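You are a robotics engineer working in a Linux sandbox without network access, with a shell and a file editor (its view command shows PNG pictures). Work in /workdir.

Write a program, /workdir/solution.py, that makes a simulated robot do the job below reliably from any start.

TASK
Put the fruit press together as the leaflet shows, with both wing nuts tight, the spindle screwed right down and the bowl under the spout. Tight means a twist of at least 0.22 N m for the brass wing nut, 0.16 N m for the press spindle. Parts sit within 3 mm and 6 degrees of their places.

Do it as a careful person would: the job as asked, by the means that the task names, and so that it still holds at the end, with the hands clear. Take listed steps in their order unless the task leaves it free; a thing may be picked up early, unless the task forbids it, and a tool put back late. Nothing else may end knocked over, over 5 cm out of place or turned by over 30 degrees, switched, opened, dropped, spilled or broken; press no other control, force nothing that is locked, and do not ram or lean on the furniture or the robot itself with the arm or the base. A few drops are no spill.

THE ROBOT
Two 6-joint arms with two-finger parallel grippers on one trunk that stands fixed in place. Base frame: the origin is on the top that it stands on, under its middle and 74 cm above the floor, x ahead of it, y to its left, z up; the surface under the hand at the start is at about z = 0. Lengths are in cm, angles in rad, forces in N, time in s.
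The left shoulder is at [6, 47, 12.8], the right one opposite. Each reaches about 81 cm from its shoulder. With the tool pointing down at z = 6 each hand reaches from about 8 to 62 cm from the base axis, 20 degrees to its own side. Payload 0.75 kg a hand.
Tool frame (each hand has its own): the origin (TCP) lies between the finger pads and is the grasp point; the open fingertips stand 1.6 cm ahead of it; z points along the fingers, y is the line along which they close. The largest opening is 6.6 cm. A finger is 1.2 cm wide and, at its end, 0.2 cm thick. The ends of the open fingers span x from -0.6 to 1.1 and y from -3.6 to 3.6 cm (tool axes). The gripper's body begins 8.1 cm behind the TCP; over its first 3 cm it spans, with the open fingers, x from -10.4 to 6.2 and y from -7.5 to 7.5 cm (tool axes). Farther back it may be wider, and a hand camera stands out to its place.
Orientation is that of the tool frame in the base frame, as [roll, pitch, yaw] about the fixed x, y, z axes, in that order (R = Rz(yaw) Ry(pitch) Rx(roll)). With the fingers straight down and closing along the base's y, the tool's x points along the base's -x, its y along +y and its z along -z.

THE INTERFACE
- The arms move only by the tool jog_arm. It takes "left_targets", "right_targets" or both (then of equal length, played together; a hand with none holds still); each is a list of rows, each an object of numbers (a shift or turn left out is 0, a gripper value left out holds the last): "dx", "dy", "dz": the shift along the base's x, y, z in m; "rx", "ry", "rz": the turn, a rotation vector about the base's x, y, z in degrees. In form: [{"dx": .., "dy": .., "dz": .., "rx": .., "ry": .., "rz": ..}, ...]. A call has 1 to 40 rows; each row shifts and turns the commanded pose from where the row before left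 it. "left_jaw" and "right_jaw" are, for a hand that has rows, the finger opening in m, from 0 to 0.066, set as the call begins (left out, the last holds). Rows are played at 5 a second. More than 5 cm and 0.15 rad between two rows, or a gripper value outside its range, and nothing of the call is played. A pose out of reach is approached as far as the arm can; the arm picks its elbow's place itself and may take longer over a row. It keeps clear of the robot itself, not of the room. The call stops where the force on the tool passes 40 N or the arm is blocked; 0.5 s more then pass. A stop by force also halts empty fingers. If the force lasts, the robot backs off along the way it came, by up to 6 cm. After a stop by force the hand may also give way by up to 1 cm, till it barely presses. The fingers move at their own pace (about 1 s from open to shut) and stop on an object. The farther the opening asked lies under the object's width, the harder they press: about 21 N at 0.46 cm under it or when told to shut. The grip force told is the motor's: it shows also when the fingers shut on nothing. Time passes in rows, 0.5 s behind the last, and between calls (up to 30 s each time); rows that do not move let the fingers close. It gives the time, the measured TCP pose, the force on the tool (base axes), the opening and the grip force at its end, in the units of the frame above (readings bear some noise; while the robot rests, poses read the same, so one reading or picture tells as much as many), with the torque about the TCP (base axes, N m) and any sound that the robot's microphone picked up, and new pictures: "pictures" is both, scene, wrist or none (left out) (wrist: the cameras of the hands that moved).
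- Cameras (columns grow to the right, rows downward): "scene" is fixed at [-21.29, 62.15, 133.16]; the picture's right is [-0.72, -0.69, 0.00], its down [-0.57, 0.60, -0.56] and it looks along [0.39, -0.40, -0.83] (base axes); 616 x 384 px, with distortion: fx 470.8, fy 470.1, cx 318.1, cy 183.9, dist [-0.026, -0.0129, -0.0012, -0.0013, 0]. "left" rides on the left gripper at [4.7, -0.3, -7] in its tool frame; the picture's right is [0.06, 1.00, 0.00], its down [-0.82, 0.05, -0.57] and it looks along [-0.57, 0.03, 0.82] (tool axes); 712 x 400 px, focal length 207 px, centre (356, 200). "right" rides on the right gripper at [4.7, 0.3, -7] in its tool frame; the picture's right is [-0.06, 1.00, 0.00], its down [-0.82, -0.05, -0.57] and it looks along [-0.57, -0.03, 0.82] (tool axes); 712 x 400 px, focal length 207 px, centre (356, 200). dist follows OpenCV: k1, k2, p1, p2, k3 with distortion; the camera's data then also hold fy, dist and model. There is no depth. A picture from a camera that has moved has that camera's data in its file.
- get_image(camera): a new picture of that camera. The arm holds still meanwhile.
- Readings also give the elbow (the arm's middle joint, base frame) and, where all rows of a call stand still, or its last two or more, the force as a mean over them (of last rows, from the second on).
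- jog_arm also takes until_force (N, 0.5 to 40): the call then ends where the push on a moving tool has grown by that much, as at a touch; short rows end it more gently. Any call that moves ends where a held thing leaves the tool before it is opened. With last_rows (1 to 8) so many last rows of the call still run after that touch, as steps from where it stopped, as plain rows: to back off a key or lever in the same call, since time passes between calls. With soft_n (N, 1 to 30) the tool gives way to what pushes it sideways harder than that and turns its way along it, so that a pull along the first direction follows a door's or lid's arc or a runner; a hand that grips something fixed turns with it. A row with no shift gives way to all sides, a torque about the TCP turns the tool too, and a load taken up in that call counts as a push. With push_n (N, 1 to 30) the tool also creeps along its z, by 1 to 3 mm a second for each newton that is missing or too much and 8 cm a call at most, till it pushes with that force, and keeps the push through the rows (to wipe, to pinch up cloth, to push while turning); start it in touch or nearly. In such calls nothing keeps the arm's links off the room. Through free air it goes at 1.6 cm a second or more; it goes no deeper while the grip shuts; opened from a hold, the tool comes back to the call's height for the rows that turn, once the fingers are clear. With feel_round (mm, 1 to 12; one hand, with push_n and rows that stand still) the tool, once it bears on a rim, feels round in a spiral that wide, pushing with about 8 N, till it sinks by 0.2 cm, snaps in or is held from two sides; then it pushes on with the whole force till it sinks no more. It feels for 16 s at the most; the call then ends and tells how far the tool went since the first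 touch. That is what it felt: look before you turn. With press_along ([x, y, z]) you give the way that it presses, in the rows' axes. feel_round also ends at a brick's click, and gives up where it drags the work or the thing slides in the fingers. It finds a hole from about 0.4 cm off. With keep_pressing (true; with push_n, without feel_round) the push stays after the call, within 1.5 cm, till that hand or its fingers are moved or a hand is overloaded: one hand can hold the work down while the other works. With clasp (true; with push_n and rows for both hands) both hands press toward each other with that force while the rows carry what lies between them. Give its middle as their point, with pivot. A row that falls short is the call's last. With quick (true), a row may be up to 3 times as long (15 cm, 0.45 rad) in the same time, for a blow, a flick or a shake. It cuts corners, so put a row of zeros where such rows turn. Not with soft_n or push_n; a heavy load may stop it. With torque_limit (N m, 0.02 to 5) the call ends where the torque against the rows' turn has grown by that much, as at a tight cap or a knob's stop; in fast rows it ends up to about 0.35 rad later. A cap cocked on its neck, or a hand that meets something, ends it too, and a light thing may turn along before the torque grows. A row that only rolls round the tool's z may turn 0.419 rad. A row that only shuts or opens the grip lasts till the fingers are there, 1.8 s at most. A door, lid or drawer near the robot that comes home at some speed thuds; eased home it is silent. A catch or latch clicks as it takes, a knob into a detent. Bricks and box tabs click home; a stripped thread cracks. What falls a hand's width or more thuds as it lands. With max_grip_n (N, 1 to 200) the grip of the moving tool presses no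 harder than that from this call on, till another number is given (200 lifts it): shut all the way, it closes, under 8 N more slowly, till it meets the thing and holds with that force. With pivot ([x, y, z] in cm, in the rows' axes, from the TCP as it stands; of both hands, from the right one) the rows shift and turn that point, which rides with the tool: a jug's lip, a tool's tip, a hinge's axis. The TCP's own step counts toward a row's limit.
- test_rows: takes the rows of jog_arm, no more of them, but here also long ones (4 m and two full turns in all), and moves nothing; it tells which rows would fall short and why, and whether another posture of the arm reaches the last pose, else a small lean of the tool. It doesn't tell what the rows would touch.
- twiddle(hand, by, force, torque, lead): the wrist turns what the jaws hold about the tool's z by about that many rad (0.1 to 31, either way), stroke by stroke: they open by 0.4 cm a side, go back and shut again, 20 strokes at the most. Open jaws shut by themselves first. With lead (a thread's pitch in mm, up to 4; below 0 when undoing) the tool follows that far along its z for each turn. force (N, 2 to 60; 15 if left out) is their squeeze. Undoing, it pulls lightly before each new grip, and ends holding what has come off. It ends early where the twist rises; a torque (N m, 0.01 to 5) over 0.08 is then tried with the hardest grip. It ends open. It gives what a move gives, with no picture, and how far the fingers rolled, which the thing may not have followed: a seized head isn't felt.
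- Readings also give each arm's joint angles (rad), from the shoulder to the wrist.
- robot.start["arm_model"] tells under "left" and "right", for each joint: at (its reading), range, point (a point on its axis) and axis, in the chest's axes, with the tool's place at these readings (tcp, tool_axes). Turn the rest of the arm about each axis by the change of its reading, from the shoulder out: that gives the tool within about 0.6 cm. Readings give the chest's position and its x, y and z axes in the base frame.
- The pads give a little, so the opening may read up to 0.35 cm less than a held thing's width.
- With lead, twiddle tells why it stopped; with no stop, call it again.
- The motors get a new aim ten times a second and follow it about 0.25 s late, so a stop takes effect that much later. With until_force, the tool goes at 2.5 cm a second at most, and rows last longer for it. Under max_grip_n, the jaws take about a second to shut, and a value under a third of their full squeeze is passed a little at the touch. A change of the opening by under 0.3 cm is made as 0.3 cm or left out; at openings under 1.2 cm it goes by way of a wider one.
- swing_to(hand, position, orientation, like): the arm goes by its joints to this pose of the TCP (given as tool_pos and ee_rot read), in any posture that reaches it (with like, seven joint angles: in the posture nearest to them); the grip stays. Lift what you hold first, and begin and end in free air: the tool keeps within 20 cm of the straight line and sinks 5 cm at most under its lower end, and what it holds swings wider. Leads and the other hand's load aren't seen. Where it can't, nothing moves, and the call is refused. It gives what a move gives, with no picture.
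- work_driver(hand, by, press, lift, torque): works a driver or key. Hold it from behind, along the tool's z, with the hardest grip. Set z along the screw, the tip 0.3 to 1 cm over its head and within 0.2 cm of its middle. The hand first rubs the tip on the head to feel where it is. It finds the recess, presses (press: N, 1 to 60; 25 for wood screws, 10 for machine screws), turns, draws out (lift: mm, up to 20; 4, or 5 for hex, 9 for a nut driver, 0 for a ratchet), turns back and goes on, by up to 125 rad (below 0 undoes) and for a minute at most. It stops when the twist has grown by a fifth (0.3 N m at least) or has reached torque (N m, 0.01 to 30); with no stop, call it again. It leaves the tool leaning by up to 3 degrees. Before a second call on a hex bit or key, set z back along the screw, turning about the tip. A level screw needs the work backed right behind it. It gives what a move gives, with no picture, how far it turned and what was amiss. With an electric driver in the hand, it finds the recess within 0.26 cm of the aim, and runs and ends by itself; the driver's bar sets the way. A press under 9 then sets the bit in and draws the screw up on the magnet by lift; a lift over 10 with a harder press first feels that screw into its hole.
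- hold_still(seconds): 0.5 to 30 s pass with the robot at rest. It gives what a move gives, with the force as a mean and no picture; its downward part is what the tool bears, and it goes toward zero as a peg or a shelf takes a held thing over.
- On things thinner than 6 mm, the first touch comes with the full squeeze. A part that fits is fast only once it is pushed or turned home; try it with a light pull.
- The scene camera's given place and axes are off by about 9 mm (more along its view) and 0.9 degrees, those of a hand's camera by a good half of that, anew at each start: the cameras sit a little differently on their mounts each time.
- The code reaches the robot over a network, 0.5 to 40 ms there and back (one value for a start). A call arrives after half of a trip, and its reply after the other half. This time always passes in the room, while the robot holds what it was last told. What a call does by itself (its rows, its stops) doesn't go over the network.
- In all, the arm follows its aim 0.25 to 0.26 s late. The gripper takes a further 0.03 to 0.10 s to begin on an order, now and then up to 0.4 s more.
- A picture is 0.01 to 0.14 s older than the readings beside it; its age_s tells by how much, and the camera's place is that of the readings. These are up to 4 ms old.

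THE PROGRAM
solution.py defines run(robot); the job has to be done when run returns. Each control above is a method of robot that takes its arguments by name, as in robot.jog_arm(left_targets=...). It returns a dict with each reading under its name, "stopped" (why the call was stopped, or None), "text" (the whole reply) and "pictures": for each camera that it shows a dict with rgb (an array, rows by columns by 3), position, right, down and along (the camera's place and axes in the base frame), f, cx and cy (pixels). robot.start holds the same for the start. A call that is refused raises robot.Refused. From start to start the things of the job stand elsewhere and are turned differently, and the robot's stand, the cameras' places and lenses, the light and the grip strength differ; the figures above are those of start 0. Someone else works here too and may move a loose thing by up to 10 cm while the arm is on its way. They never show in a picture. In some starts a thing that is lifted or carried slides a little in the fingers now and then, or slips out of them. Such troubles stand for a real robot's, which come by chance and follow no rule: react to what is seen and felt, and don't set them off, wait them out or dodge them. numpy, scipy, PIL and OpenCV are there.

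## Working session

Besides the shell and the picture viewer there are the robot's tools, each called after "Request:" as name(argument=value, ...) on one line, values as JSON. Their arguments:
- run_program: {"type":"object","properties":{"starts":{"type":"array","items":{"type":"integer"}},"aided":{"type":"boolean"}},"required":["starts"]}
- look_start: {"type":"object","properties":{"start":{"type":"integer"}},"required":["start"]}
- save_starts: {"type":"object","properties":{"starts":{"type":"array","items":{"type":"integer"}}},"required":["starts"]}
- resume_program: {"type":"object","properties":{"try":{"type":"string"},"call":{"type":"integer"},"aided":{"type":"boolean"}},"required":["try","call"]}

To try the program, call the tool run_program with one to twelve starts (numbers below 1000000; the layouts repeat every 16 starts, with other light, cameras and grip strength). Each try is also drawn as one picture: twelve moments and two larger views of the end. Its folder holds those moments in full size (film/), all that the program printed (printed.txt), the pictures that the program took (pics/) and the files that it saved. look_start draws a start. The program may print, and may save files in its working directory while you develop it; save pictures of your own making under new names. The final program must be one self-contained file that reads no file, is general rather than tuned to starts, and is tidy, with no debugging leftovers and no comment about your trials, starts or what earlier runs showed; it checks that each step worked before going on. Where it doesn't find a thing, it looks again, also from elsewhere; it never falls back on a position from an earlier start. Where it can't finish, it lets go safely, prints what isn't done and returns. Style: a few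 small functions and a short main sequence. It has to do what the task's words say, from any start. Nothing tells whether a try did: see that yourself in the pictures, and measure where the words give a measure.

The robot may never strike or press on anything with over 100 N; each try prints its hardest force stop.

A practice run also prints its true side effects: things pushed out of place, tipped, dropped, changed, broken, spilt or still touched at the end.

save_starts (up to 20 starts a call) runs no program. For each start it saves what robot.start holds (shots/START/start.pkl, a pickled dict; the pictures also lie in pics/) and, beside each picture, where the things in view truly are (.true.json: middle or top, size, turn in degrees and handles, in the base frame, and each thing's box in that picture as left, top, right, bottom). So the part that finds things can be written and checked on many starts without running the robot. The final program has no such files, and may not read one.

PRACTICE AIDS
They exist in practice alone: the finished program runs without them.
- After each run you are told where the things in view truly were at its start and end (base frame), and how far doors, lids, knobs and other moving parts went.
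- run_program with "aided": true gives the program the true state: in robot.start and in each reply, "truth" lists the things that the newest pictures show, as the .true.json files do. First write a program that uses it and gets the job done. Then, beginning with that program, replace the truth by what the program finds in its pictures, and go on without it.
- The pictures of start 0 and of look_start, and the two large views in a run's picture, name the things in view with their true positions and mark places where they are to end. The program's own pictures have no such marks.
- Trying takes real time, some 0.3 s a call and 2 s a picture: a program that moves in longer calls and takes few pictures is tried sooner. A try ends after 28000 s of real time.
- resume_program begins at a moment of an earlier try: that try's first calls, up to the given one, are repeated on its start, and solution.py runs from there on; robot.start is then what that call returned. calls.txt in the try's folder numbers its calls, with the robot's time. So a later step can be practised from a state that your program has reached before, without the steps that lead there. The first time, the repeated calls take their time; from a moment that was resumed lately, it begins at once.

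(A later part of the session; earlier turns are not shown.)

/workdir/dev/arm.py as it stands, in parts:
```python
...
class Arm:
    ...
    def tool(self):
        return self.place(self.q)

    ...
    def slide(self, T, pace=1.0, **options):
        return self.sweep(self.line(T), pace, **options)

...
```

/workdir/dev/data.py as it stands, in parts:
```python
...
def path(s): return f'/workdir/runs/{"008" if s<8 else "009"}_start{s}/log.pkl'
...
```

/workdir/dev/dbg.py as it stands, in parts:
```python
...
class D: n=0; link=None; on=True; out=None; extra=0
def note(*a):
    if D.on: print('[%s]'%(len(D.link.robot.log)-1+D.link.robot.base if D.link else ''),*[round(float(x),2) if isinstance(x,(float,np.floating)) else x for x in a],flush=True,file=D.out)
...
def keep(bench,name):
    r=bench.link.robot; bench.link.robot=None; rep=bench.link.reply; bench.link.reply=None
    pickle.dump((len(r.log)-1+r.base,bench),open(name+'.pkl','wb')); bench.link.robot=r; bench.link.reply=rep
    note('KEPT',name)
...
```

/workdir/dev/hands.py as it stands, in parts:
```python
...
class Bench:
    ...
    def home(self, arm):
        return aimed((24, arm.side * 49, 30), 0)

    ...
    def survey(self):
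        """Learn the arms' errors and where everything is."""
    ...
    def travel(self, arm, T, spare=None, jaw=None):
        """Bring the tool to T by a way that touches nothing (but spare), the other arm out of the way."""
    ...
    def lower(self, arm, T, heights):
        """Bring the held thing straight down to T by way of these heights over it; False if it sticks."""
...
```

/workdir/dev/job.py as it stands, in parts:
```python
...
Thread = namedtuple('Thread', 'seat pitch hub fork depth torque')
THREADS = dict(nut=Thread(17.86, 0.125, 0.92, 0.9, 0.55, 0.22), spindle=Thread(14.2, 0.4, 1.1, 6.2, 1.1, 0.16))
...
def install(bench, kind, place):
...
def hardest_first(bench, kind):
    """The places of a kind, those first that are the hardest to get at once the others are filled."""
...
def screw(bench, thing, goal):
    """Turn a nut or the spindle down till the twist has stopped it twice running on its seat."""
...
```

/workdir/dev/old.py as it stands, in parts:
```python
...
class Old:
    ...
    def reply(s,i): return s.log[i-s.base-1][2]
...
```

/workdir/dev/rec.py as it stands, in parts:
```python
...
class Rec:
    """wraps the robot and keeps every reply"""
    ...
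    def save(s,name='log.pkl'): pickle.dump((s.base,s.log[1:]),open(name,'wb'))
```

```bash
cd /workdir/dev; cat job.py; for f in dbg.py rec.py exp.py exp_full.py lg.py sh.py old.py f1.py f2.py c3.py; do echo "#### $f"; cat $f; done; cat ../solution.py
```

```text
from hands import *

# ---------------------------------------------------------------- the job

ENTRY = dict(grid=1.4, plate=0, block=0, stave=1.4, hoop=1.4, beam=2.75, nut=0.6, spindle=0.45, bowl=0)
SHORT = dict(hoop=0.7)
PECKS = ((0, 0), (0, 0), (0.1, 0), (-0.1, 0), (0, 0.1), (0, -0.1), (0.18, 0), (-0.18, 0), (0, 0.18), (0, -0.18))
Thread = namedtuple('Thread', 'seat pitch hub fork depth torque')
THREADS = dict(nut=Thread(17.86, 0.125, 0.92, 0.9, 0.55, 0.22), spindle=Thread(14.2, 0.4, 1.1, 6.2, 1.1, 0.16))


def seat(bench, arm, goal, opening):
    """Put the held part in its place on the press."""
    kind = arm.held.kind
    entry, short = ENTRY[kind], SHORT.get(kind, 0)
    above = at(-2.8, 0, 0.6) @ goal if kind == 'bowl' else at(z=max(LIFT[kind], entry + 0.8)) @ goal
    bench.travel(arm, bench.press.T @ above @ inv(arm.grasp))
    if kind in ('stave', 'bowl'):
        bench.hover(arm, above)
    for x, y in PECKS:
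        seen = bench.hover(arm, goal @ at(x, y, entry + 0.35))
        heights = [entry - 0.6] * (entry - short > 1) + [short or -0.15]
        if bench.lower(arm, seen @ goal @ at(x, y), heights):
            return bench.release(arm, opening)
        bench.check(arm.slide(at(z=0.9) @ arm.tool, 0.4))
    raise Mishap(f'the {kind} does not go in')


def seat_beam(bench, arm, goal, opening):
    """Thread the beam on the studs. It hides them, so the press is sighted from both sides first."""
    above, offsets = at(z=LIFT['beam']) @ goal, []
    for x in (-5, 5):
        T = bench.press.T @ at(x) @ above @ inv(arm.grasp)
        if reachable(arm.solve(T)):
            bench.travel(arm, T)
            offsets.append(step_of(inv(bench.press.T) @ bench.sight([bench.inspect(arm)])))
    seen = bench.press.T @ nudge(np.mean(offsets or [np.zeros(6)], 0))
    for x, y in PECKS:
        T = seen @ goal @ at(x, y)
        bench.hover(arm, at(z=ENTRY['beam'] + 0.8) @ T, UPRIGHT)
        arm.settle(at(z=ENTRY['beam'] + 0.45) @ T @ inv(arm.grasp), arm.grasp[:3, 3], tries=2, lever=12)
        bench.lower(arm, T, [ENTRY['beam'] - 0.5])
        for swing in (0.8, 1.6, 2.4, 0):
            bench.inspect(arm)
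            holes = put(arm.held.T, [(POST, 0, 0), (-POST, 0, 0)])
            depth = STUD_TOP - put(inv(seen), holes)[:, 2]
            note('depth', depth, arm.force)  # dev
            if depth.min() > 0.25:
                for height in (1.4, 0.6, -0.1):
                    bench.lower(arm, seen @ goal, [height])
                    bench.inspect(arm)
                return bench.release(arm, opening)
            if np.ptp(depth) < 0.4 or not swing:
                break
            stud = pose(holes[depth.argmax()])
            way = [stud @ at(z=-down, yaw=side * swing) @ inv(stud) @ arm.tool for down, side in ((0.05, 1), (0.15, -1), (0.2, 0))]
            bench.check(arm.sweep(arm.solve(np.array(way)), 0.08))
        bench.check(arm.slide(at(z=LIFT['beam'] + 1) @ T @ inv(arm.grasp), 0.4))
    raise Mishap('the beam does not go on')


def plan(bench, thing, place, relays=True):
    """The cost, arm, grip and goal of a part's next move, and whether that goal is on the press."""
    room = bench.room(thing)
    goals, stops = [bench.press.T @ at(z=SHORT.get(thing.kind, 0)) @ T for T in place], []
    cost, arm, grip, k = hops(room, bench.arms, thing, goals, stops)
    if cost > 8 and relays:
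        rest, period, _ = RESTS[thing.kind][0]
        stops = stopovers(room, thing.shape, rest, range(0, max(period, 15), 15))
        cost, arm, grip, k = hops(room, bench.arms, thing, goals, stops)
    return cost, arm, grip, [*place, *stops][k], k < len(place)


def install(bench, kind, place):
    thing = min((t for t in bench.all(kind) if not t.placed), key=lambda t: plan(bench, t, place, False)[0])
    while not thing.placed:
        cost, arm, grip, goal, last = plan(bench, thing, place)
        note('PLAN', kind, cost, arm.name, grip.width, grip.T[:3, 2], goal[:3, 3], last)  # dev
        if cost == np.inf:
            raise Mishap(f'the {kind} is out of reach')
        bench.take(arm, thing, grip)
        if last:
            (seat_beam if kind == 'beam' else seat)(bench, arm, goal, grip.opening)
            bench.measure(arm, thing)
            thing.placed = True
        else:
            bench.set_down(arm, goal, grip.opening)
    return thing


def hardest_first(bench, kind):
    """The places of a kind, those first that are the hardest to get at once the others are filled."""
    def cost(place):
        filled = [(SHAPES[kind], bench.press.T @ other[0]) for other in PLACES[kind] if other is not place]
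        room = Room([thing.body for thing in bench.things if thing.kind != kind] + filled, bench.extent)
        return min((effort(room, arm, kind, [bench.press.T @ T for T in place], GRIPS[kind])
                    + [grip.cost for grip in GRIPS[kind]]).min() for arm in bench.arms)

    return sorted(PLACES[kind], key=cost, reverse=True) if len(PLACES[kind]) > 1 else PLACES[kind]


def fork(arm, thing):
    """The tool pose, as upright as the reach allows, with the open fingers astride a screwed part, and its tilt."""
    thread = THREADS[thing.kind]
    away = np.degrees(np.arctan2(*(thing.T[:3, 3] - arm.shoulder)[1::-1]))
    for tilt in range(0, 34, 2):
        rise = max(0, 1.4 * np.sin(np.radians(tilt)) + thread.depth - thread.fork + 0.35)
        centre = pose(put(thing.T, (0, 0, thread.fork + rise))) @ turn('z', away) @ turn('y', -tilt)
        tools = np.array([centre @ turn('z', yaw_of(thing.T) - away + flip) @ DOWN @ at(z=thread.depth - 1.54)
                          for flip in (0, 180)])
        q = arm.solve(tools @ at(z=-BACK))
        if span(q).max() < REACH - 0.5:
            return tools[np.where(q[:, 5] > LOW[5], q[:, 5], 9).argmin()], tilt
    return None, np.inf


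def stroke(bench, arm, thing):
    """Set the fork on a screwed part, turn it on by half a turn and draw back; True if the twist stopped it."""
    thread, (T, tilt) = THREADS[thing.kind], fork(arm, thing)
    opening = 2 * thread.hub + 0.3 + 1.7 * thread.depth * np.tan(np.radians(tilt))
    arm.slide(T @ at(z=0.3 - BACK))
    arm.settle(T @ at(z=0.3 - BACK), within=0.15, tries=2)
    bench.check(arm.slide(T @ at(z=-0.3), 0.7))
    arm.settle(T, within=0.15, tries=2)
    arm.play([], hold=2, jaw=opening)
    start = arm.q
    note('fork', tilt, change(T, arm.tool), np.degrees(start[5]))  # dev
    stopped = arm.sweep([np.r_[start[:5], min(start[5] + np.radians(225), 2.85)]], torque_limit=thread.torque + 0.12)
    turned = max(0, np.degrees(arm.q[5] - start[5]) - 45)
    note('turned', turned, change(T, arm.tool)[:3], arm.force, bench.link.reply[arm.name + '_ft_torque'], arm.width)  # dev
    arm.sweep([arm.q - [0, 0, 0, 0, 0, 0.3]], jaw=opening + 1)
    bench.check(arm.slide(arm.tool @ at(z=-BACK)))
    thing.T = thing.T @ at(z=-thread.pitch * turned / 360, yaw=-turned)
    return bool(stopped) and 'torque' in stopped


def screw(bench, thing, goal):
    """Turn a nut or the spindle down till the twist has stopped it twice running on its seat."""
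    thread, stops = THREADS[thing.kind], 0
    arm = min(bench.arms, key=lambda arm: fork(arm, thing)[1])
    bench.travel(arm, fork(arm, thing)[0] @ at(z=-BACK), jaw=2 * thread.hub + 1.5)
    for _ in range(50):
        found = bench.measure(arm, thing, (0.1, 0.1, 0.4, 0.01, 0.01, 0.3))
        thing.T = bench.press.T @ at(*goal[:2, 3], found[2, 3], yaw_of(found))
        if stops >= 2 and found[2, 3] < thread.seat + 0.25:
            return
        stops = stops + 1 if stroke(bench, arm, thing) else 0
        bench.check(arm.sweep([arm.solve(fork(arm, thing)[0] @ at(z=-BACK))]))
    raise Mishap(f'the {thing.kind} does not get tight')
#### dbg.py
"""development helpers: notes and overlay pictures"""
from eye import *
import os,pickle,vw
np.set_printoptions(precision=2,suppress=True,linewidth=200)
class D: n=0; link=None; on=True; out=None; extra=0
def note(*a):
    if D.on: print('[%s]'%(len(D.link.robot.log)-1+D.link.robot.base if D.link else ''),*[round(float(x),2) if isinstance(x,(float,np.floating)) else x for x in a],flush=True,file=D.out)
def change(A,B):
    return np.r_[(B[:3,3]-A[:3,3])*10,np.degrees(step_of(B@inv(A))[3:])].round(1)
def show(v,bodies,others=(),s=1.5):
    if not D.on: return
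    im=vw.big(vw.up(np.clip(v.rgb,0,255),.7),s)
    for i,(sh,T) in enumerate(bodies):
        L=outline(v,sh,T,bodies[:i]+bodies[i+1:]+list(others),gap=4)
        for u,w in (v.size-.5-L['uv'])*s-.5: cv2.circle(im,(int(u*4),int(w*4)),3,((255,255,0),(0,255,255),(255,0,255))[i%3],-1,cv2.LINE_AA,2)
    os.makedirs('o',exist_ok=True)
    cv2.imwrite('o/%04d.jpg'%(len(D.link.robot.log)-1+D.link.robot.base),im,[1,92])
def keep(bench,name):
    r=bench.link.robot; bench.link.robot=None; rep=bench.link.reply; bench.link.reply=None
    pickle.dump((len(r.log)-1+r.base,bench),open(name+'.pkl','wb')); bench.link.robot=r; bench.link.reply=rep
    note('KEPT',name)
def restore(robot,path):
    n,bench=pickle.load(open(path,'rb')); robot.base=n; bench.link.robot=robot; bench.link.reply=robot.start; D.link=bench.link
    from parts import SHAPES
    for t in bench.things: t.shape=SHAPES[t.kind]
    return bench
def truth(thing,press=None):
    L=D.link.reply.get('truth') or []
    L=[t for t in L if thing.kind in t['name']]
    if not L: return ''
    t=min(L,key=lambda t:np.linalg.norm(np.array(t['centre'])-thing.middle))
    return 'TRUE',t['centre'],t['yaw'],t['tilt'],t['foot_top_z']
#### rec.py
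import pickle
from dbg import note
class Rec:
    """wraps the robot and keeps every reply"""
    def __init__(s,robot): s.r=robot; s.start=robot.start; s.Refused=robot.Refused; s.log=[('start',{},robot.start)]; s.base=0
    def __getattr__(s,n):
        def f(**kw):
            r=getattr(s.r,n)(**kw); s.log.append((n,kw,{k:v for k,v in r.items() if k!='pictures'}))
            if r.get('stopped') or 'ound' in r['text'] or 'heard' in r['text']: note('!!',repr(r['text'][:r['text'].find('t: ')][:300]),r.get('stopped'),[l for l in r['text'].split('\n') if 'ound' in l or 'hear' in l])
            return r
        return f
    def save(s,name='log.pkl'): pickle.dump((s.base,s.log[1:]),open(name,'wb'))
#### exp.py
from job import *
from rec import Rec
import traceback
def run(robot):
    robot=Rec(robot); D.out=open('notes.txt','w')
    b=restore(robot,'/workdir/runs/022_start13/down.pkl')
    try:
        t=b.all('spindle')[0]; arm=b.arms[1]; T=arm.tool@arm.grasp
        def tell(tag): note(tag,change(T,arm.tool@arm.grasp),arm.force,b.link.reply['right_ft_torque'],truth(t))
        for yaw in (0,-10,-30):
            arm.slide(T@at(yaw=yaw,z=-.1)@inv(arm.grasp),.5); tell('turn')
            arm.slide(at(z=1.2)@arm.tool,.4); tell('up')
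            arm.slide(at(z=.8)@arm.tool,.4); tell('up')
            if (arm.tool@arm.grasp-T)[2,3]<.3: break
            arm.slide(T@at(yaw=yaw,z=-.3)@inv(arm.grasp),.3); tell('down')
        arm.slide(at(z=-.8)@arm.tool,.4); tell('relax')
        b.release(arm,2.6); b.measure(arm,t); t.placed=True; keep(b,'spindle')
        screw(b,t,PLACES['spindle'][0][0]); keep(b,'spindlet')
        install(b,'bowl',PLACES['bowl'][0])
        for a in b.arms: b.travel(a,b.home(a))
    except Exception: traceback.print_exc(file=D.out); note(b.link.reply['text'][:300])
    robot.save()
#### exp_full.py
from job import *
from rec import Rec
import traceback
def run(robot):
    robot=Rec(robot); b=Bench(robot); D.link=b.link; D.extra=0
    try:
        b.survey(); keep(b,'surveyed')
        for kind in PLACES:
            for i,place in enumerate(hardest_first(b,kind)):
                thing=install(b,kind,place); keep(b,kind+str(i))
                if kind in THREADS: screw(b,thing); keep(b,kind+str(i)+'t')
    except Exception: traceback.print_exc(file=__import__('sys').stdout); note(b.link.reply['text'][:300])
    robot.save(); print(' '*2000+'.')
#### lg.py
import sys,pickle,glob,numpy as np
np.set_printoptions(precision=2,suppress=True,linewidth=220)
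base,log=pickle.load(open(glob.glob(f'/workdir/runs/{sys.argv[1]}*')[0]+'/log.pkl','rb'))
for i,(n,kw,r) in enumerate(log,base+1):
    if int(sys.argv[2])<=i<=int(sys.argv[3]):
        h='left' if 'left_targets' in kw else 'right'; rows=kw.get(h+'_targets',[])
        print(i,r['t'],h[0],len(rows),np.sum([[100*w.get(k,0) for k in('dx','dy','dz')] for w in rows],0),kw.get(h+'_jaw'),r[h+'_tool_pos'],r[h+'_force'],r[h+'_ft_torque'],r[h+'_gripper_width'],r[h+'_finger_force'],r['stopped'])
#### sh.py
import sys,cv2,glob,vw,numpy as np
# usage: sh.py run cols scale crop(x0,y0,x1,y1 in 712x400 px or -) calls...
run,cols,sc,crop=sys.argv[1:5]; d=glob.glob(f'/workdir/runs/{run}*')[0]; ims=[]
for c in sys.argv[5:]:
    im=cv2.imread(f'{d}/o/{int(c):04d}.jpg')
    if crop!='-': x0,y0,x1,y1=(int(int(k)*1.5) for k in crop.split(',')); im=im[y0:y1,x0:x1]
    ims.append(cv2.resize(im,None,fx=float(sc),fy=float(sc),interpolation=cv2.INTER_AREA if float(sc)<1 else cv2.INTER_CUBIC))
vw.sheet(ims,int(cols),'/workdir/v/a.png',sys.argv[5:])
#### old.py
"""views of an earlier run, rebuilt from its pictures, its log and a kept bench"""
import sys,pickle,glob,json
from job import *
D.on=False
class Old:
    def __init__(s,run,bench):
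        s.dir=glob.glob(f'/workdir/runs/{run}*')[0]; s.base,s.log=pickle.load(open(s.dir+'/log.pkl','rb'))
        s.b=pickle.load(open(bench if '/' in bench else s.dir+'/'+bench+'.pkl','rb'))[1]
        fs=sorted([f for f in glob.glob(s.dir+'/pics/*.png') if not f.split('/')[-1].startswith('000')],key=lambda f:int(f.split('/')[-1].split('_')[0]))
        calls=[i for i,(n,kw,r) in enumerate(s.log,s.base+1) if kw.get('pictures')]
        # a call with several chunks shows a picture for each
        s.pic=dict(zip(calls[::-1],fs[::-1]))
    def reply(s,i): return s.log[i-s.base-1][2]
    def view(s,i):
        f=s.pic[i]; h=f[:-4].split('_')[-1]; p=json.load(open(f[:-4]+'.json')); p['rgb']=cv2.imread(f)[:,:,::-1]
        r=dict(s.reply(i)); r['pictures']={h:p}; s.b.link.reply=r
        return s.b.arms[h=='right'].view()
def draw(v,bodies,others=(),s=1.5,crop=None):
    import vw
    im=vw.big(vw.up(np.clip(v.rgb,0,255),.6),s)
    for i,(sh,T) in enumerate(bodies):
        L=outline(v,sh,T,bodies[:i]+bodies[i+1:]+list(others),gap=4)
        for u,w in (v.size-.5-L['uv'])*s-.5: cv2.circle(im,(int(u*4),int(w*4)),4,((255,255,0),(0,255,255),(255,0,255))[i%3],-1,cv2.LINE_AA,2)
    return im if crop is None else im[int(crop[1]*s):int(crop[3]*s),int(crop[0]*s):int(crop[2]*s)]
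#### f1.py
from f0 import *
for s in map(int,sys.argv[1:]):
    arms,things,ext=world(s); P=things[0].T; out=[]; t0=time.time()
    for kind,places in PLACES.items():
        row=[]; todo=[t for t in things if t.kind==kind]
        if kind=='stave':
            def hard(pl):
                room=Room([t.body for t in things if t.kind!='stave']+[(SHAPES[kind],P@o[0]) for o in places if o is not pl],ext)
                return -min((effort(room,a,kind,[P@G for G in pl],GRIPS[kind])+[g.cost for g in GRIPS[kind]]).min() for a in arms)
            places=sorted(places,key=hard)
        for pl in places:
            goals=[P@at(z=.5*(kind=='hoop'))@G for G in pl]
            res=[(hops(Room([t.body for t in things if t is not th],ext),arms,th,goals,[]),th) for th in todo]
            (c,arm,grip,k),th=min(res,key=lambda r:r[0][0]); todo.remove(th)
            room=Room([t.body for t in things if t is not th],ext)
            tag='%s%.1f'%(arm.name[0],c-4)
            if c>8:
                stops=[T for rest,period,step in RESTS.get(kind,[(UPRIGHT,180,1)])[:1] for T in stopovers(room,th.shape,rest,range(0,max(period,15),15))]
                c,arm,grip,k=hops(room,arms,th,goals,stops); tag+='>%s%.1f'%(arm.name[0],c-4)
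                if k>=len(goals):
                    th.T=stops[k-len(goals)]; c,arm,grip,k=hops(room,arms,th,goals,stops); tag+='(%.0f,%.0f)'%tuple(th.T[:2,3])+arm.name[0]
            if k<len(goals): th.T=goals[k]
            else: tag+='??'
            if kind=='spindle': th.T=P@at(z=14.2)
            row.append(tag+('' if abs(grip.T[2,2])>.8 else '/%d'%np.degrees(np.arccos(-grip.T[2,2])))+'W'*(kind=='stave' and grip.width>2))
        out.append(kind+' '+' '.join(row))
    print(s,'%.0fs'%(time.time()-t0),' | '.join(o for o in out if o.split()[0] in('stave','beam','spindle','hoop')).replace('linf',''),flush=True)
#### f2.py
from f0 import *
def why(room,arm,kind,T,verbose=False):
    res=[]
    for grip in GRIPS[kind]:
        tool=T@grip.T; q=arm.solve(np.stack([tool,at(z=LIFT[kind])@tool,tool@at(z=-4)]))
        ok=reachable(q,.3).all()
        g=clearance(room,arm,q,grip.opening)
        res.append((ok,g.min(),np.degrees(np.arccos(-tool[2,2])),span(q).max(),g,np.degrees(q[0]),np.degrees(q).max(0),np.degrees(q).min(0)))
    r=[x for x in res if x[0]]; c=[x for x in res if x[1]>.1]
    b=max(r,key=lambda x:x[1],default=None); d=min(c,key=lambda x:x[3],default=None)
    return '%s reach %d clear %d both %d | best reachable: %s | best clear: %s'%(arm.name[0],len(r),len(c),sum(x[1]>.1 for x in r),b and (round(b[2]),b[4]),d and (round(d[2]),round(d[3],1),d[5].round()))
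if __name__=='__main__':
  for a in sys.argv[1:]:
    s,kind=a.split(','); arms,things,ext=world(int(s)); P=things[0].T
    for th in [t for t in things if t.kind==kind]:
        room=Room([t.body for t in things if t is not th],ext)
        near=sorted(things,key=lambda t:np.linalg.norm(t.middle-th.middle))[1:3]
        print(a,th.middle,round(yaw_of(th.T)),[(t.kind,t.middle[:2]) for t in near],'press',P[:2,3],'leaflet',[t.T[:2,3] for t in things if t.kind=='leaflet'])
        for arm in arms:
            if np.linalg.norm(th.middle-arm.shoulder)<80: print('   ',why(room,arm,kind,th.T))
#### c3.py
from plan import *
from c1 import setup,time,sys,pickle
from c2 import truth
np.set_printoptions(precision=1,suppress=True,linewidth=220)
for s in map(int,sys.argv[1:]):
    arms,views=setup(s); cals,P=pickle.load(open(f'cal{s}.pkl','rb'))
    for a,c in zip(arms,cals): a.cal=c
    for v in views: v.arm.mask(v)
    t=time.time(); ext=table_extent(views); ch=Chart(views,(-2,ext[0,1]),ext[1])
    known=[Thing('press',P)]; miss=[]
    for k in('staves','stand','grid','plate','block','hoop','beam','nut','nut','bowl','spindle'):
        th=find(k,ch,known)
        if th: known.append(th)
        else: miss.append(k)
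    sup=calibrate(arms,views,known,(6,4,3,3)); P=known[0].T
    sc,L=0,find_leaflet(ch)
    sp=known[-1]
    print(s,miss,(ext-P[:2,3:]).ravel(),round(sc,2),L[:2,3]-P[:2,3],round(yaw_of(L)),'spindle',sp.middle,sp.T[:3,2],'%.0f'%(time.time()-t),round(sup,2))
    pickle.dump(([a.cal for a in arms],[(k.kind,k.T) for k in known]+[('leaflet',L)],ext),open(f'w{s}.pkl','wb'))
import sys; sys.path.insert(0,'/workdir/dev')
from exp import run
```

```bash
cd /workdir; ls runs/023_start13 | head -20; cut -c1-220 runs/023_start13/notes.txt | head -120
```

```text
calls.txt
film
film.png
log.pkl
notes.txt
o
pics
printed.txt
solution.py
spindle.pkl
spindlet.pkl
[883] turn [0. 0. 0. 0. 0. 0.] [-4.  -3.5 11.4] [-0.07, -0.2, -0.1] ('TRUE', [30.9, 5.1, 21.9], 120.0, 0, [18.3, 25.5])
[884] up [-0.5 -0.3 -0.2 -0.7  1.   0.6] [ 1.8  2.7 -2.5] [0.03, -0.16, 0.04] ('TRUE', [30.9, 5.0, 21.9], 120.0, 0, [18.3, 25.5])
[885] up [-1.1 -0.8  1.1 -1.   1.5  0.3] [-0.1  1.3 -3.9] [0.14, 0.01, 0.08] ('TRUE', [30.9, 5.0, 22.0], 120.0, 0, [18.4, 25.6])
[886] relax [-0.7 -0.5  0.1 -0.7  1.3  0.2] [-2.   0.9  3.2] [-0.05, 0.07, 0.04] ('TRUE', [30.9, 5.0, 21.9], 120.0, 0, [18.2, 25.5])
[889] press 0.55 [ 1.5 -0.   0.9 -0.2  0.1 -0. ]
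[889] measure spindle 0.6 [ 0.   -0.03 18.23] 120.11 0.63 ('TRUE', [30.9, 5.0, 21.9], 120.0, 0, [18.3, 25.5])
[889] KEPT spindle
[889] travel right [0.2, 2.1, 3.1] 42
[891] travel left [3.1, 0.5] 23
[893] press 0.5 [-0.2  0.6 -0.8  0.2  0.2  0.1]
[893] measure spindle 0.59 [ 0.09  0.03 18.21] 119.97 0.45 ('TRUE', [30.9, 5.0, 21.9], 120.0, 0, [18.3, 25.5])
[900] fork 2 [-1.6  0.1  1.4 -0.3 -0.1 -0.3] 1.33
[901] turned 116.18 [-1.4  0.5 -1. ] [ 3.1 -4.1  2.8] [0.1, 0.02, 0.1] 2.6
[905] press 0.41 [ 0.5  0.4 -0.5  0.2  0.4 -0.2]
[905] measure spindle 0.58 [-0.12  0.09 17.99] -11.31 0.65 ('TRUE', [30.9, 5.0, 21.6], -11.0, 0, [18.0, 25.2])
[911] fork 2 [-0.4  0.2 -0.4 -0.2  0.1 -0.2] -47.36
[912] turned 165.19 [0.8 1.9 1.4] [ 3.1 -4.8  2.4] [0.1, 0.0, 0.09] 2.55
[916] press 0.43 [ 0.4 -0.2 -0.4  0.3  0.4  0.1]
[916] measure spindle 0.57 [-0.14  0.16 17.62] 175.05 0.78 ('TRUE', [30.9, 5.0, 21.2], 175.0, 0, [17.6, 24.8])
[922] fork 2 [ 1.7  1.3  0.8 -0.2  0.2  0.3] -53.95
[923] turned 171.8 [0.6 2.  1.6] [ 2.1 -4.5  2.5] [0.09, 0.0, 0.09] 2.57
[927] press 0.41 [ 0.3  0.7  0.1  0.   0.3 -0. ]
[927] measure spindle 0.56 [-0.07  0.02 17.16] -3.87 0.56 ('TRUE', [30.9, 5.0, 20.8], -4.0, 0, [17.2, 24.4])
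[932] fork 0 [-0.1 -0.8 -1.6  0.3  0.2 -0.2] -54.87
[933] turned 172.77 [ 0.7  1.7 -1.2] [ 2.2 -3.1  1.1] [0.0, -0.02, 0.13] 2.52
[937] press 0.43 [ 0.4  0.9 -0.   0.2  0.5 -0.2]
[937] measure spindle 0.57 [-0.11  0.04 16.78] 173.57 0.77 ('TRUE', [30.9, 5.0, 20.4], 174.0, 0, [16.8, 24.0])
[942] fork 0 [ 0.1 -0.3 -2.4  0.3 -0.3  0.2] -52.69
[943] turned 170.38 [-0. -0. -0.] [ 2.7 -3.9  2.3] [0.06, 0.02, 0.12] 2.48
[947] press 0.46 [ 0.1  1.3 -0.3  0.1  0.6 -0.1]
[947] measure spindle 0.57 [-0.14  0.01 16.37] -12.94 0.82 ('TRUE', [30.9, 5.0, 20.0], -13.0, 0, [16.4, 23.6])
[953] fork 0 [ 0.5 -0.8  1.4 -0.   0.1  0.3] -46.18
[954] turned 164.27 [ 5.  -1.8 -6.9] [ 4.  -4.7  1.8] [0.06, 0.02, 0.08] 2.5
[958] press 0.43 [ 0.6  0.9 -0.5  0.1  0.5 -0. ]
[958] measure spindle 0.36 [-0.13 -0.01 16.02] -179.75 0.5 ('TRUE', [30.9, 5.0, 19.6], 165.0, 0, [16.0, 23.2])
[964] fork 0 [ 0.9 -1.   0.7 -0.  -0.1  0.1] -59.17
[965] turned 176.88 [ 3.9 -2.8 -6.7] [ 2.3 -2.9  1.6] [0.04, 0.0, 0.05] 2.51
[969] press 0.43 [ 0.5  0.6 -0.3  0.1  0.4 -0. ]
[969] measure spindle 0.38 [-0.13  0.02 15.69] 4.18 0.42 ('TRUE', [30.9, 5.0, 19.2], -18.0, 0, [15.6, 22.8])
[972] fork 0 [-0.1  2.   4.7 -0.2  0.1  0.4] -63.35
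[973] turned 179.46 [0.5 1.3 4.1] [ 1.3 -4.2  3.4] [0.07, 0.0, 0.12] 2.42
[977] press 0.41 [ 0.3  0.3 -0.2  0.2  0.6 -0.2]
[977] measure spindle 0.55 [-0.13  0.08 15.18] 172.82 0.85 ('TRUE', [30.9, 5.0, 18.8], 173.0, 0, [15.2, 22.4])
[982] fork 0 [-0.2  0.2 -1.7  0.5  0.2 -0.3] -51.4
[983] turned 169.18 [1.2 1.2 0.3] [ 2.7 -4.6  2.6] [0.07, 0.01, 0.1] 2.5
[987] press 0.41 [ 0.5  0.6  0.1  0.2  0.5 -0.1]
[987] measure spindle 0.56 [-0.12  0.08 14.76] -7.88 0.78 ('TRUE', [30.9, 5.0, 18.4], -8.0, 0, [14.8, 22.0])
[992] fork 0 [-1.2  0.5 -1.7  0.5  0.1 -0.7] -50.45
[993] turned 167.95 [-0.5  1.7 -0.4] [ 2.8 -3.1  2. ] [0.05, 0.0, 0.05] 2.39
[997] press 0.42 [ 0.4  0.5 -0.3  0.2  0.6 -0.1]
[997] measure spindle 0.57 [-0.12  0.1  14.36] 171.69 0.77 ('TRUE', [30.9, 5.0, 18.0], 172.0, 0, [14.4, 21.6])
[1003] fork 0 [ 1.   0.1 -1.1 -0.3 -0.4  0.2] -50.77
[1004] !! '' stopped in row 18 (left hand): the torque grew by the amount asked; the commanded pose is now the measured one []
[1004] turned 68.02 [-1.7 -1.8  4.2] [-0.3 -0.5  2.5] [-0.08, 0.0, 0.26] 2.61
[1008] press 0.42 [ 0.3 -0.5  0.8  0.2  0.3 -0. ]
[1008] measure spindle 0.59 [-0.09  0.18 14.12] 99.33 0.29 ('TRUE', [30.9, 5.0, 17.9], 99.0, 0, [14.3, 21.5])
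[1014] fork 0 [-0.5  0.4  0.1  0.2  0.5 -0.1] -158.08
[1015] !! '' stopped in row 9 (left hand): the torque grew by the amount asked; the commanded pose is now the measured one []
[1015] turned 0 [ 1.3  0.3 -0.9] [-1.7  0.7  0.2] [-0.14, -0.02, 0.61] 2.65
[1019] press 0.42 [ 0.4 -0.7  0.2  0.2  0.3 -0. ]
[1019] measure spindle 0.59 [-0.1   0.21 14.14] 99.44 0.35 ('TRUE', [30.9, 5.0, 17.9], 99.0, 0, [14.3, 21.5])
[1019] KEPT spindlet
[1019] PLAN bowl 5.22 left 5.5 [-0.39 -0.11 -0.91] [-12.78   0.     1.32] True
[1019] travel left [1.9, 2.1, 2.1, 2.1] 45
[1022] spot bowl 0.63 [ 1.   0.6  1.3  0.3  0.4 -1.9]
[1024] spot bowl 0.6 [-0.6 -0.1  0.6  0.4  0.2 -0.7]
[1030] at grasp 0.08 [-0.8  0.  -0.1  0.   0.  -0.1] [0.1 0.5 1.2]
[1032] width 5.51
[1034] held 0.58 [-1.4 -0.2  1.9 -0.4 -1.2 -0.2] ('TRUE', [7.6, -8.6, 2.1], -169.0, 0, [0.4, 3.7])
[1034] travel left [0.3, -0.6] 84
[1038] held 0.54 [ 1.2 -0.3 -2.1 -0.8  1.4 -1.3] ('TRUE', [15.1, 4.9, 3.9], -29.0, 2, [2.1, 5.7])
[1038] press 0.54 [ 1.3 -0.2  0.8  0.1  0.   0.2]
[1043] hover 0.63 0.05 [-0.3 -0.4  0.1 -0.1  0.3  0.2]
[1044] held 0.55 [-0.1  0.1  0.1 -0.3 -0.1 -0.8] ('TRUE', [15.5, 4.9, 3.5], -29.0, 0, [1.8, 5.2])
[1044] press 0.55 [ 1.3 -0.1  0.6  0.2  0.1  0.2]
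[1046] hover 0.04 0.03 [ 0.2  0.1 -0.   0.3  0.2  0.3]
[1047] held 0.54 [-0.1  0.   0.1 -0.3 -0.1 -0.6] ('TRUE', [15.6, 4.9, 3.5], -30.0, 0, [1.8, 5.1])
[1047] press 0.56 [ 1.4 -0.3  0.4  0.2  0.1  0.1]
[1052] hover 2.77 0.02 [-0.1 -0.2 -0.1  0.  -0.1 -0. ]
[1053] held 0.5 [ 0.3 -0.  -0.2  0.3  0.3  0.5] ('TRUE', [18.3, 4.9, 3.2], -31.0, 0, [1.6, 4.9])
[1053] press 0.53 [ 1.  -0.5  0.3  0.2  0.3  0. ]
[1054] hover 0.03 0.03 [-0.2  0.2  0.   0.3 -0.2 -0. ]
[1055] lower -0.15 [ 0.3 -1.2  1.4  0.1 -0.2 -0.2] [-0.3, 0.5, 9.2]
[1058] press 0.57 [ 1.2 -0.3  0.5  0.2  0.2  0.1]
[1058] measure bowl 0.57 [-12.77  -0.11   1.5 ] 134.24 0.58 ('TRUE', [18.3, 4.8, 3.1], -31.0, 0, [1.4, 4.7])
[1058] travel left [0.4, 3.1] 39
[1059] travel right [3.1] 1
```

View /workdir/start0/pics/000_scene.png

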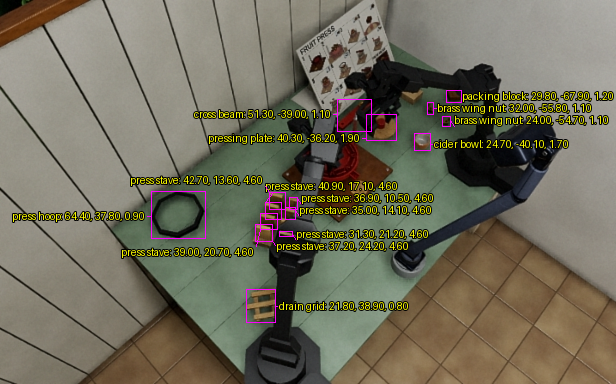

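```bash
cd /workdir/dev; python - <<'E'
import re
s=open('job.py').read()
s=s.replace("'seat pitch hub fork depth torque')","'seat pitch hub fork depth play torque')")
s=s.replace("Thread(17.86, 0.125, 0.92, 0.9, 0.55, 0.22), spindle=Thread(14.2, 0.4, 1.1, 6.2, 1.1, 0.16))","Thread(17.86, 0.125, 0.92, 0.9, 0.55, 45, 0.22), spindle=Thread(14.2, 0.8, 1.1, 6.2, 1.1, 32, 0.16))")
s=s.replace("start[5]) - 45)","start[5]) - thread.play)")
s=s.replace('''def seat(bench, arm, goal, opening):''','''def caught(arm):
    """Whether the thread has taken the held spindle, by a light pull."""
    start = arm.tool
    arm.slide(at(z=0.1) @ start, 0.4)
    arm.slide(at(z=1.4) @ start, 0.4)
    rise = arm.tool[2, 3] - start[2, 3]
    note('caught', rise, arm.force)  # dev
    if rise < 0.5:
        arm.slide(at(z=-0.8) @ arm.tool, 0.4)
    return rise < 0.5


def seat(bench, arm, goal, opening):''')
s=s.replace("""[short or -0.15]
        if bench.lower(arm, seen @ goal @ at(x, y), heights):""","""[short or -0.15] + [-0.3] * (kind == 'spindle')
        if bench.lower(arm, seen @ goal @ at(x, y), heights) and (kind != 'spindle' or caught(arm)):""")
open('job.py','w').write(s)
E
cat > exp_full.py <<'E'
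from job import *
from rec import Rec
import traceback
def run(robot):
    robot=Rec(robot); D.out=open('notes.txt','w'); b=Bench(robot); D.link=b.link
    try:
        b.survey(); keep(b,'surveyed')
        for kind in PLACES:
            for i,place in enumerate(hardest_first(b,kind)):
                thing=install(b,kind,place); keep(b,kind+str(i))
                if kind in THREADS: screw(b,thing,place[0]); keep(b,kind+str(i)+'t')
        for a in b.arms: b.travel(a,b.home(a))
        print('done')
    except Exception as e:
        traceback.print_exc(file=D.out); note(b.link.reply['text'][:300]); print('FAIL',len(robot.log),kind,repr(e))
    robot.save()
E
cat > ../solution.py <<'E'
import sys; sys.path.insert(0,'/workdir/dev')
from exp_full import run
E
python lg.py 023 951 956;python lg.py 023 963 966
```

```text
951 1859.1 l 3 [ 0.47 -0.63 -0.72] None [30.72, 5.08, 23.45] [-3.4, 5.0, -2.9] [0.0, 0.06, -0.04] 3.47 0.0 None
952 1860.3 l 3 [ 0.02 -0.16 -0.33] None [30.77, 4.86, 23.3] [-3.1, 5.8, -2.9] [0.02, -0.01, -0.02] 3.47 0.1 None
953 1861.4 l 2 [0 0 0] 0.025 [30.81, 4.85, 23.27] [-3.1, 5.1, -3.3] [-0.04, 0.0, -0.04] 2.48 0.5 None
954 1868.3 l 32 [0. 0. 0.] None [31.26, 4.74, 22.44] [4.0, -4.7, 1.8] [0.06, 0.02, 0.08] 2.5 0.3 None
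955 1870.0 l 6 [0. 0. 0.] 0.035 [31.21, 4.97, 22.8] [-2.0, 2.9, -2.9] [-0.07, -0.02, -0.08] 3.48 0.2 None
956 1871.8 l 6 [-0.41 -0.31  2.99] None [31.01, 4.71, 26.16] [-3.2, 6.6, -3.2] [-0.05, 0.05, 0.02] 3.48 0.0 None
963 1885.9 l 3 [ 0.17 -0.29  0.2 ] None [30.8, 4.79, 22.85] [-3.5, 5.2, -2.8] [-0.04, -0.06, -0.03] 3.48 0.1 None
964 1887.0 l 2 [0 0 0] 0.025 [30.85, 4.83, 22.85] [-2.1, 4.2, -0.3] [0.0, 0.01, -0.03] 2.51 1.0 None
965 1894.1 l 33 [0. 0. 0.] None [31.15, 4.64, 22.11] [2.3, -2.9, 1.6] [0.04, 0.0, 0.05] 2.51 0.4 None
966 1895.9 l 6 [0. 0. 0.] 0.035 [31.18, 4.78, 22.16] [-1.1, 1.5, -1.2] [-0.07, 0.03, 0.01] 3.5 0.0 None
```

Request:
run_program(starts=[0,1,2,3,4,5], aided=true)

```text
start 0: the program ran to its end; ended at 564 s after 328 calls; force stops 0; side effects: stave is still touched; picture: runs/024_start0/film.png
truly, at the start (base frame, cm): press stave middle [31.3, 21.2, 4.6], turned -63.0 degrees; press stave middle [33.2, 17.6, 4.6], turned -63.0 degrees; press stave middle [35.0, 14.1, 4.6], turned -63.0 degrees; press stave middle [36.9, 10.5, 4.6], turned -63.0 degrees; press stave middle [37.2, 24.2, 4.6], turned -63.0 degrees; press stave middle [39.0, 20.7, 4.6], turned -63.0 degrees; press stave middle [40.9, 17.1, 4.6], turned -63.0 degrees; press stave middle [42.7, 13.6, 4.6], turned -63.0 degrees; press hoop middle [64.4, 37.8, 0.9], turned 166.0 degrees; drain grid middle [21.8, 38.9, 0.8], turned -126.0 degrees; pressing plate middle [40.3, -36.2, 1.9], turned -7.0 degrees; packing block middle [29.8, -67.9, 1.2], turned -42.0 degrees; cross beam middle [51.3, -39.0, 1.1], turned -88.0 degrees; cider bowl middle [24.7, -40.1, 1.7], turned -91.0 degrees; brass wing nut middle [24.0, -54.7, 1.1], turned -91.0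 degrees; brass wing nut middle [32.0, -55.8, 1.1], turned 142.0 degrees
truly, at the end (base frame, cm): press stave middle [31.3, 21.2, 4.6], turned -62.0 degrees; press stave middle [33.2, 17.7, 4.6], turned -62.0 degrees; press stave middle [38.5, -3.5, 11.8], turned -67.0 degrees; press stave middle [47.3, -7.4, 10.4], turned 23.0 degrees; press stave middle [37.2, 24.3, 4.6], turned -62.0 degrees; press stave middle [39.0, 20.7, 4.6], turned -62.0 degrees; press stave middle [40.9, 17.2, 4.6], turned -62.0 degrees; press stave middle [43.5, -3.7, 10.4], turned -113.0 degrees; press hoop middle [64.4, 37.8, 0.9], turned 166.0 degrees; drain grid middle [41.2, -10.1, 7.2], turned -89.0 degrees; pressing plate middle [41.1, -9.9, 9.9], turned -5.0 degrees; packing block middle [40.8, -10.1, 13.0], turned 0.0 degrees; cross beam middle [51.3, -39.0, 1.1], turned -88.0 degrees; cider bowl middle [24.7, -40.1, 1.7], turned -91.0 degrees; brass wing nut middle [24.0, -54.7, 1.1], turned -91.0 degrees; press spindle middle [45.0, -63.9, 1.1], turned 101.0 degrees
FAIL 329 stave Mishap('the stave does not go in')

start 1: the program ran to its end; ended at 678 s after 407 calls; force stops 0; side effects: stave is still touched; picture: runs/024_start1/film.png
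truly, at the start (base frame, cm): press stave middle [42.4, 32.4, 4.6], turned -105.0 degrees; press stave middle [41.4, 28.5, 4.6], turned -105.0 degrees; press stave middle [40.3, 24.7, 4.6], turned -105.0 degrees; press stave middle [39.3, 20.8, 4.6], turned -105.0 degrees; press stave middle [48.7, 30.7, 4.6], turned -105.0 degrees; press stave middle [47.7, 26.9, 4.6], turned -105.0 degrees; press stave middle [46.7, 23.0, 4.6], turned -105.0 degrees; press stave middle [45.7, 19.1, 4.6], turned -105.0 degrees; press hoop middle [47.1, 50.9, 0.9], turned -51.0 degrees; drain grid middle [18.1, 26.7, 0.8], turned -98.0 degrees; pressing plate middle [32.1, -23.4, 1.9], turned -95.0 degrees; packing block middle [18.3, -36.0, 1.2], turned 93.0 degrees; cross beam middle [46.8, -31.1, 1.1], turned -88.0 degrees; cider bowl middle [12.2, -13.3, 1.7], turned 104.0 degrees; brass wing nut middle [24.4, -41.3, 1.1], turned 131.0 degrees; brass wing nut middle [30.7, -56.7, 1.1], turned 124.0 degrees
truly, at the end (base frame, cm): press stave middle [42.5, 32.3, 7.5], turned -105.0 degrees; press stave middle [29.8, -2.6, 10.4], turned -158.0 degrees; press stave middle [38.6, 6.3, 10.4], turned -113.0 degrees; press stave middle [42.3, -2.6, 10.4], turned 159.0 degrees; press stave middle [38.6, -6.3, 10.4], turned -66.0 degrees; press stave middle [29.7, 2.6, 10.4], turned 158.0 degrees; press stave middle [42.2, 2.6, 10.4], turned -158.0 degrees; press stave middle [45.7, 19.1, 4.6], turned -105.0 degrees; press hoop middle [47.1, 50.9, 0.9], turned -51.0 degrees; drain grid middle [36.1, 0.1, 7.2], turned -90.0 degrees; pressing plate middle [36.1, 0.3, 9.9], turned -75.0 degrees; packing block middle [36.0, -0.1, 13.0], turned -91.0 degrees; cross beam middle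 [46.8, -31.1, 1.1], turned -88.0 degrees; cider bowl middle [12.2, -13.3, 1.7], turned 104.0 degrees; brass wing nut middle [24.4, -41.3, 1.1], turned 131.0 degrees; brass wing nut middle [30.7, -56.7, 1.1], turned 124.0 degrees
FAIL 408 stave Mishap('no free way')

start 2: the program ran to its end; ended at 852 s after 528 calls; force stops 0; side effects: none; picture: runs/024_start2/film.png
truly, at the start (base frame, cm): press stave middle [36.8, 38.8, 4.6], turned -110.0 degrees; press stave middle [35.4, 35.1, 4.6], turned -110.0 degrees; press stave middle [34.1, 31.3, 4.6], turned -110.0 degrees; press stave middle [32.7, 27.5, 4.6], turned -110.0 degrees; press stave middle [43.0, 36.6, 4.6], turned -110.0 degrees; press stave middle [41.7, 32.8, 4.6], turned -110.0 degrees; press stave middle [40.3, 29.1, 4.6], turned -110.0 degrees; press stave middle [38.9, 25.3, 4.6], turned -110.0 degrees; press hoop middle [51.0, 56.9, 0.9], turned 123.0 degrees; drain grid middle [19.1, 28.5, 0.8], turned 27.0 degrees; pressing plate middle [58.0, 6.1, 1.9], turned -151.0 degrees; packing block middle [9.5, -30.6, 1.2], turned 104.0 degrees; cross beam middle [46.8, -29.1, 1.1], turned -94.0 degrees; cider bowl middle [28.6, -22.6, 1.7], turned 17.0 degrees; brass wing nut middle [16.7, -34.9, 1.1], turned -137.0 degrees; brass wing nut middle [30.5, -49.2, 1.1], turned -40.0 degrees
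truly, at the end (base frame, cm): press stave middle [42.3, 2.5, 10.4], turned 158.0 degrees; press stave middle [38.6, -1.2, 10.4], turned -68.0 degrees; press stave middle [38.6, 11.3, 10.4], turned -113.0 degrees; press stave middle [33.4, -1.2, 10.4], turned -113.0 degrees; press stave middle [29.7, 7.6, 10.4], turned 158.0 degrees; press stave middle [33.3, 11.3, 10.4], turned -67.0 degrees; press stave middle [42.3, 7.6, 10.4], turned -157.0 degrees; press stave middle [29.7, 2.4, 10.4], turned -158.0 degrees; press hoop middle [45.8, 61.6, 0.9], turned 124.0 degrees; pressing plate middle [36.1, 5.0, 9.9], turned -121.0 degrees; packing block middle [35.9, 4.7, 13.0], turned 0.0 degrees; cross beam middle [46.8, -29.1, 1.1], turned -94.0 degrees; cider bowl middle [28.6, -22.6, 1.7], turned 17.0 degrees; brass wing nut middle [16.7, -34.9, 1.1], turned -137.0 degrees; brass wing nut middle [30.5, -49.2, 1.1], turned -40.0 degrees; press spindle middle [41.0, -50.2, 1.1], turned 92.0 degrees
FAIL 529 hoop Mishap('the hoop is not where it was')

start 3: the program ran to its end; ended at 84 s after 30 calls; force stops 0; side effects: none; picture: runs/024_start3/film.png
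truly, at the start (base frame, cm): press stave middle [42.9, 42.6, 4.6], turned -99.0 degrees; press stave middle [42.3, 38.6, 4.6], turned -99.0 degrees; press stave middle [41.7, 34.7, 4.6], turned -99.0 degrees; press stave middle [41.0, 30.7, 4.6], turned -99.0 degrees; press stave middle [49.5, 41.5, 4.6], turned -99.0 degrees; press stave middle [48.8, 37.5, 4.6], turned -99.0 degrees; press stave middle [48.2, 33.6, 4.6], turned -99.0 degrees; press stave middle [47.5, 29.7, 4.6], turned -99.0 degrees; press hoop middle [58.6, 59.9, 0.9], turned 134.0 degrees; drain grid middle [22.7, 41.4, 0.8], turned 126.0 degrees; pressing plate middle [39.8, -13.4, 1.9], turned 19.0 degrees; packing block middle [21.5, -20.4, 1.2], turned 4.0 degrees; cross beam middle [51.7, -25.7, 1.1], turned -90.0 degrees; cider bowl middle [23.4, -11.4, 1.7], turned -138.0 degrees; brass wing nut middle [31.6, -32.4, 1.1], turned -25.0 degrees; brass wing nut middle [18.7, -34.2, 1.1], turned 20.0 degrees
truly, at the end (base frame, cm): press stave middle [42.9, 42.6, 4.6], turned -99.0 degrees; press stave middle [42.3, 38.6, 4.6], turned -99.0 degrees; press stave middle [41.7, 34.7, 4.6], turned -99.0 degrees; press stave middle [41.0, 30.7, 4.6], turned -99.0 degrees; press stave middle [49.5, 41.5, 4.6], turned -99.0 degrees; press stave middle [48.8, 37.5, 4.6], turned -99.0 degrees; press stave middle [48.2, 33.6, 4.6], turned -99.0 degrees; press stave middle [47.5, 29.7, 4.6], turned -99.0 degrees; press hoop middle [58.6, 59.9, 0.9], turned 134.0 degrees; drain grid middle [22.6, 41.3, 0.8], turned 126.0 degrees; pressing plate middle [39.8, -13.4, 1.9], turned 19.0 degrees; packing block middle [21.5, -20.4, 1.2], turned 4.0 degrees; cross beam middle [51.7, -25.7, 1.1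], turned -90.0 degrees; cider bowl middle [23.4, -11.4, 1.7], turned -138.0 degrees; brass wing nut middle [31.6, -32.4, 1.1], turned -25.0 degrees; brass wing nut middle [18.7, -34.2, 1.1], turned 20.0 degrees
FAIL 31 grid Mishap('stopped in row 7 (left hand): the held thing left the tool; the commanded pose is now the measured one')

start 4: the program ran to its end; ended at 391 s after 235 calls; force stops 0; side effects: stave is still touched; picture: runs/024_start4/film.png
truly, at the start (base frame, cm): press stave middle [45.9, 31.1, 4.6], turned -83.0 degrees; press stave middle [46.4, 27.1, 4.6], turned -83.0 degrees; press stave middle [46.9, 23.2, 4.6], turned -83.0 degrees; press stave middle [47.3, 19.2, 4.6], turned -83.0 degrees; press stave middle [52.5, 31.9, 4.6], turned -83.0 degrees; press stave middle [52.9, 27.9, 4.6], turned -83.0 degrees; press stave middle [53.4, 23.9, 4.6], turned -83.0 degrees; press stave middle [53.9, 20.0, 4.6], turned -83.0 degrees; press hoop middle [51.1, 47.8, 0.9], turned -171.0 degrees; drain grid middle [30.2, 25.6, 0.8], turned -137.0 degrees; pressing plate middle [35.8, -27.1, 1.9], turned 166.0 degrees; packing block middle [16.7, -13.3, 1.2], turned 50.0 degrees; cross beam middle [50.8, -33.4, 1.1], turned -94.0 degrees; cider bowl middle [19.8, -29.4, 1.7], turned 9.0 degrees; brass wing nut middle [29.6, -39.6, 1.1], turned -76.0 degrees; brass wing nut middle [34.2, -41.4, 1.1], turned 91.0 degrees
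truly, at the end (base frame, cm): press stave middle [45.9, 31.1, 4.6], turned -83.0 degrees; press stave middle [46.4, 27.1, 4.6], turned -83.0 degrees; press stave middle [46.9, 23.2, 4.6], turned -83.0 degrees; press stave middle [47.3, 19.2, 4.6], turned -83.0 degrees; press stave middle [44.0, -6.4, 12.1], turned -70.0 degrees; press stave middle [52.9, 27.9, 4.6], turned -83.0 degrees; press stave middle [53.4, 23.9, 4.6], turned -83.0 degrees; press stave middle [53.9, 20.0, 4.6], turned -83.0 degrees; press hoop middle [51.1, 47.8, 0.9], turned -171.0 degrees; drain grid middle [41.1, 0.2, 7.2], turned 90.0 degrees; pressing plate middle [41.0, -0.1, 9.9], turned 164.0 degrees; packing block middle [40.9, -0.2, 13.0], turned 1.0 degrees; cross beam middle [50.8, -33.4, 1.1], turned -94.0 degrees; cider bowl middle [19.8, -29.4, 1.7], turned 9.0 degrees; brass wing nut middle [29.6, -39.6, 1.1], turned -76.0 degrees; brass wing nut middle [34.2, -41.4, 1.1], turned 91.0 degrees
FAIL 236 stave Mishap('the stave does not go in')

start 5: the program ran to its end; ended at 443 s after 269 calls; force stops 0; side effects: stave is still touched; picture: runs/024_start5/film.png
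truly, at the start (base frame, cm): press stave middle [36.2, 33.6, 4.6], turned -74.0 degrees; press stave middle [37.3, 29.7, 4.6], turned -74.0 degrees; press stave middle [38.4, 25.9, 4.6], turned -74.0 degrees; press stave middle [39.5, 22.0, 4.6], turned -74.0 degrees; press stave middle [42.5, 35.4, 4.6], turned -74.0 degrees; press stave middle [43.6, 31.5, 4.6], turned -74.0 degrees; press stave middle [44.7, 27.7, 4.6], turned -74.0 degrees; press stave middle [45.8, 23.9, 4.6], turned -74.0 degrees; press hoop middle [63.0, 48.1, 0.9], turned 108.0 degrees; drain grid middle [37.9, 51.2, 0.8], turned 55.0 degrees; pressing plate middle [36.0, -28.5, 1.9], turned -137.0 degrees; packing block middle [16.4, -17.6, 1.2], turned -66.0 degrees; cross beam middle [49.6, -36.7, 1.1], turned 81.0 degrees; cider bowl middle [7.5, -21.4, 1.7], turned 150.0 degrees; brass wing nut middle [20.8, -32.1, 1.1], turned -69.0 degrees; brass wing nut middle [24.2, -54.0, 1.1], turned 11.0 degrees
truly, at the end (base frame, cm): press stave middle [36.1, 33.6, 4.6], turned -74.0 degrees; press stave middle [37.2, 29.7, 4.6], turned -74.0 degrees; press stave middle [38.4, 25.9, 4.6], turned -74.0 degrees; press stave middle [39.5, 22.0, 4.6], turned -74.0 degrees; press stave middle [43.9, -6.6, 12.1], turned -70.0 degrees; press stave middle [43.6, 31.5, 4.6], turned -74.0 degrees; press stave middle [44.7, 27.7, 4.6], turned -74.0 degrees; press stave middle [45.8, 23.9, 4.6], turned -74.0 degrees; press hoop middle [63.0, 48.1, 0.9], turned 108.0 degrees; drain grid middle [40.9, 0.1, 7.2], turned -90.0 degrees; pressing plate middle [41.0, 0.1, 9.9], turned -134.0 degrees; packing block middle [41.2, -0.1, 13.0], turned -90.0 degrees; cross beam middle [49.6, -36.7, 1.1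], turned 81.0 degrees; cider bowl middle [7.5, -21.4, 1.7], turned 150.0 degrees; brass wing nut middle [20.8, -32.1, 1.1], turned -69.0 degrees; brass wing nut middle [24.2, -54.0, 1.1], turned 11.0 degrees
FAIL 270 stave Mishap('the stave does not go in')
```

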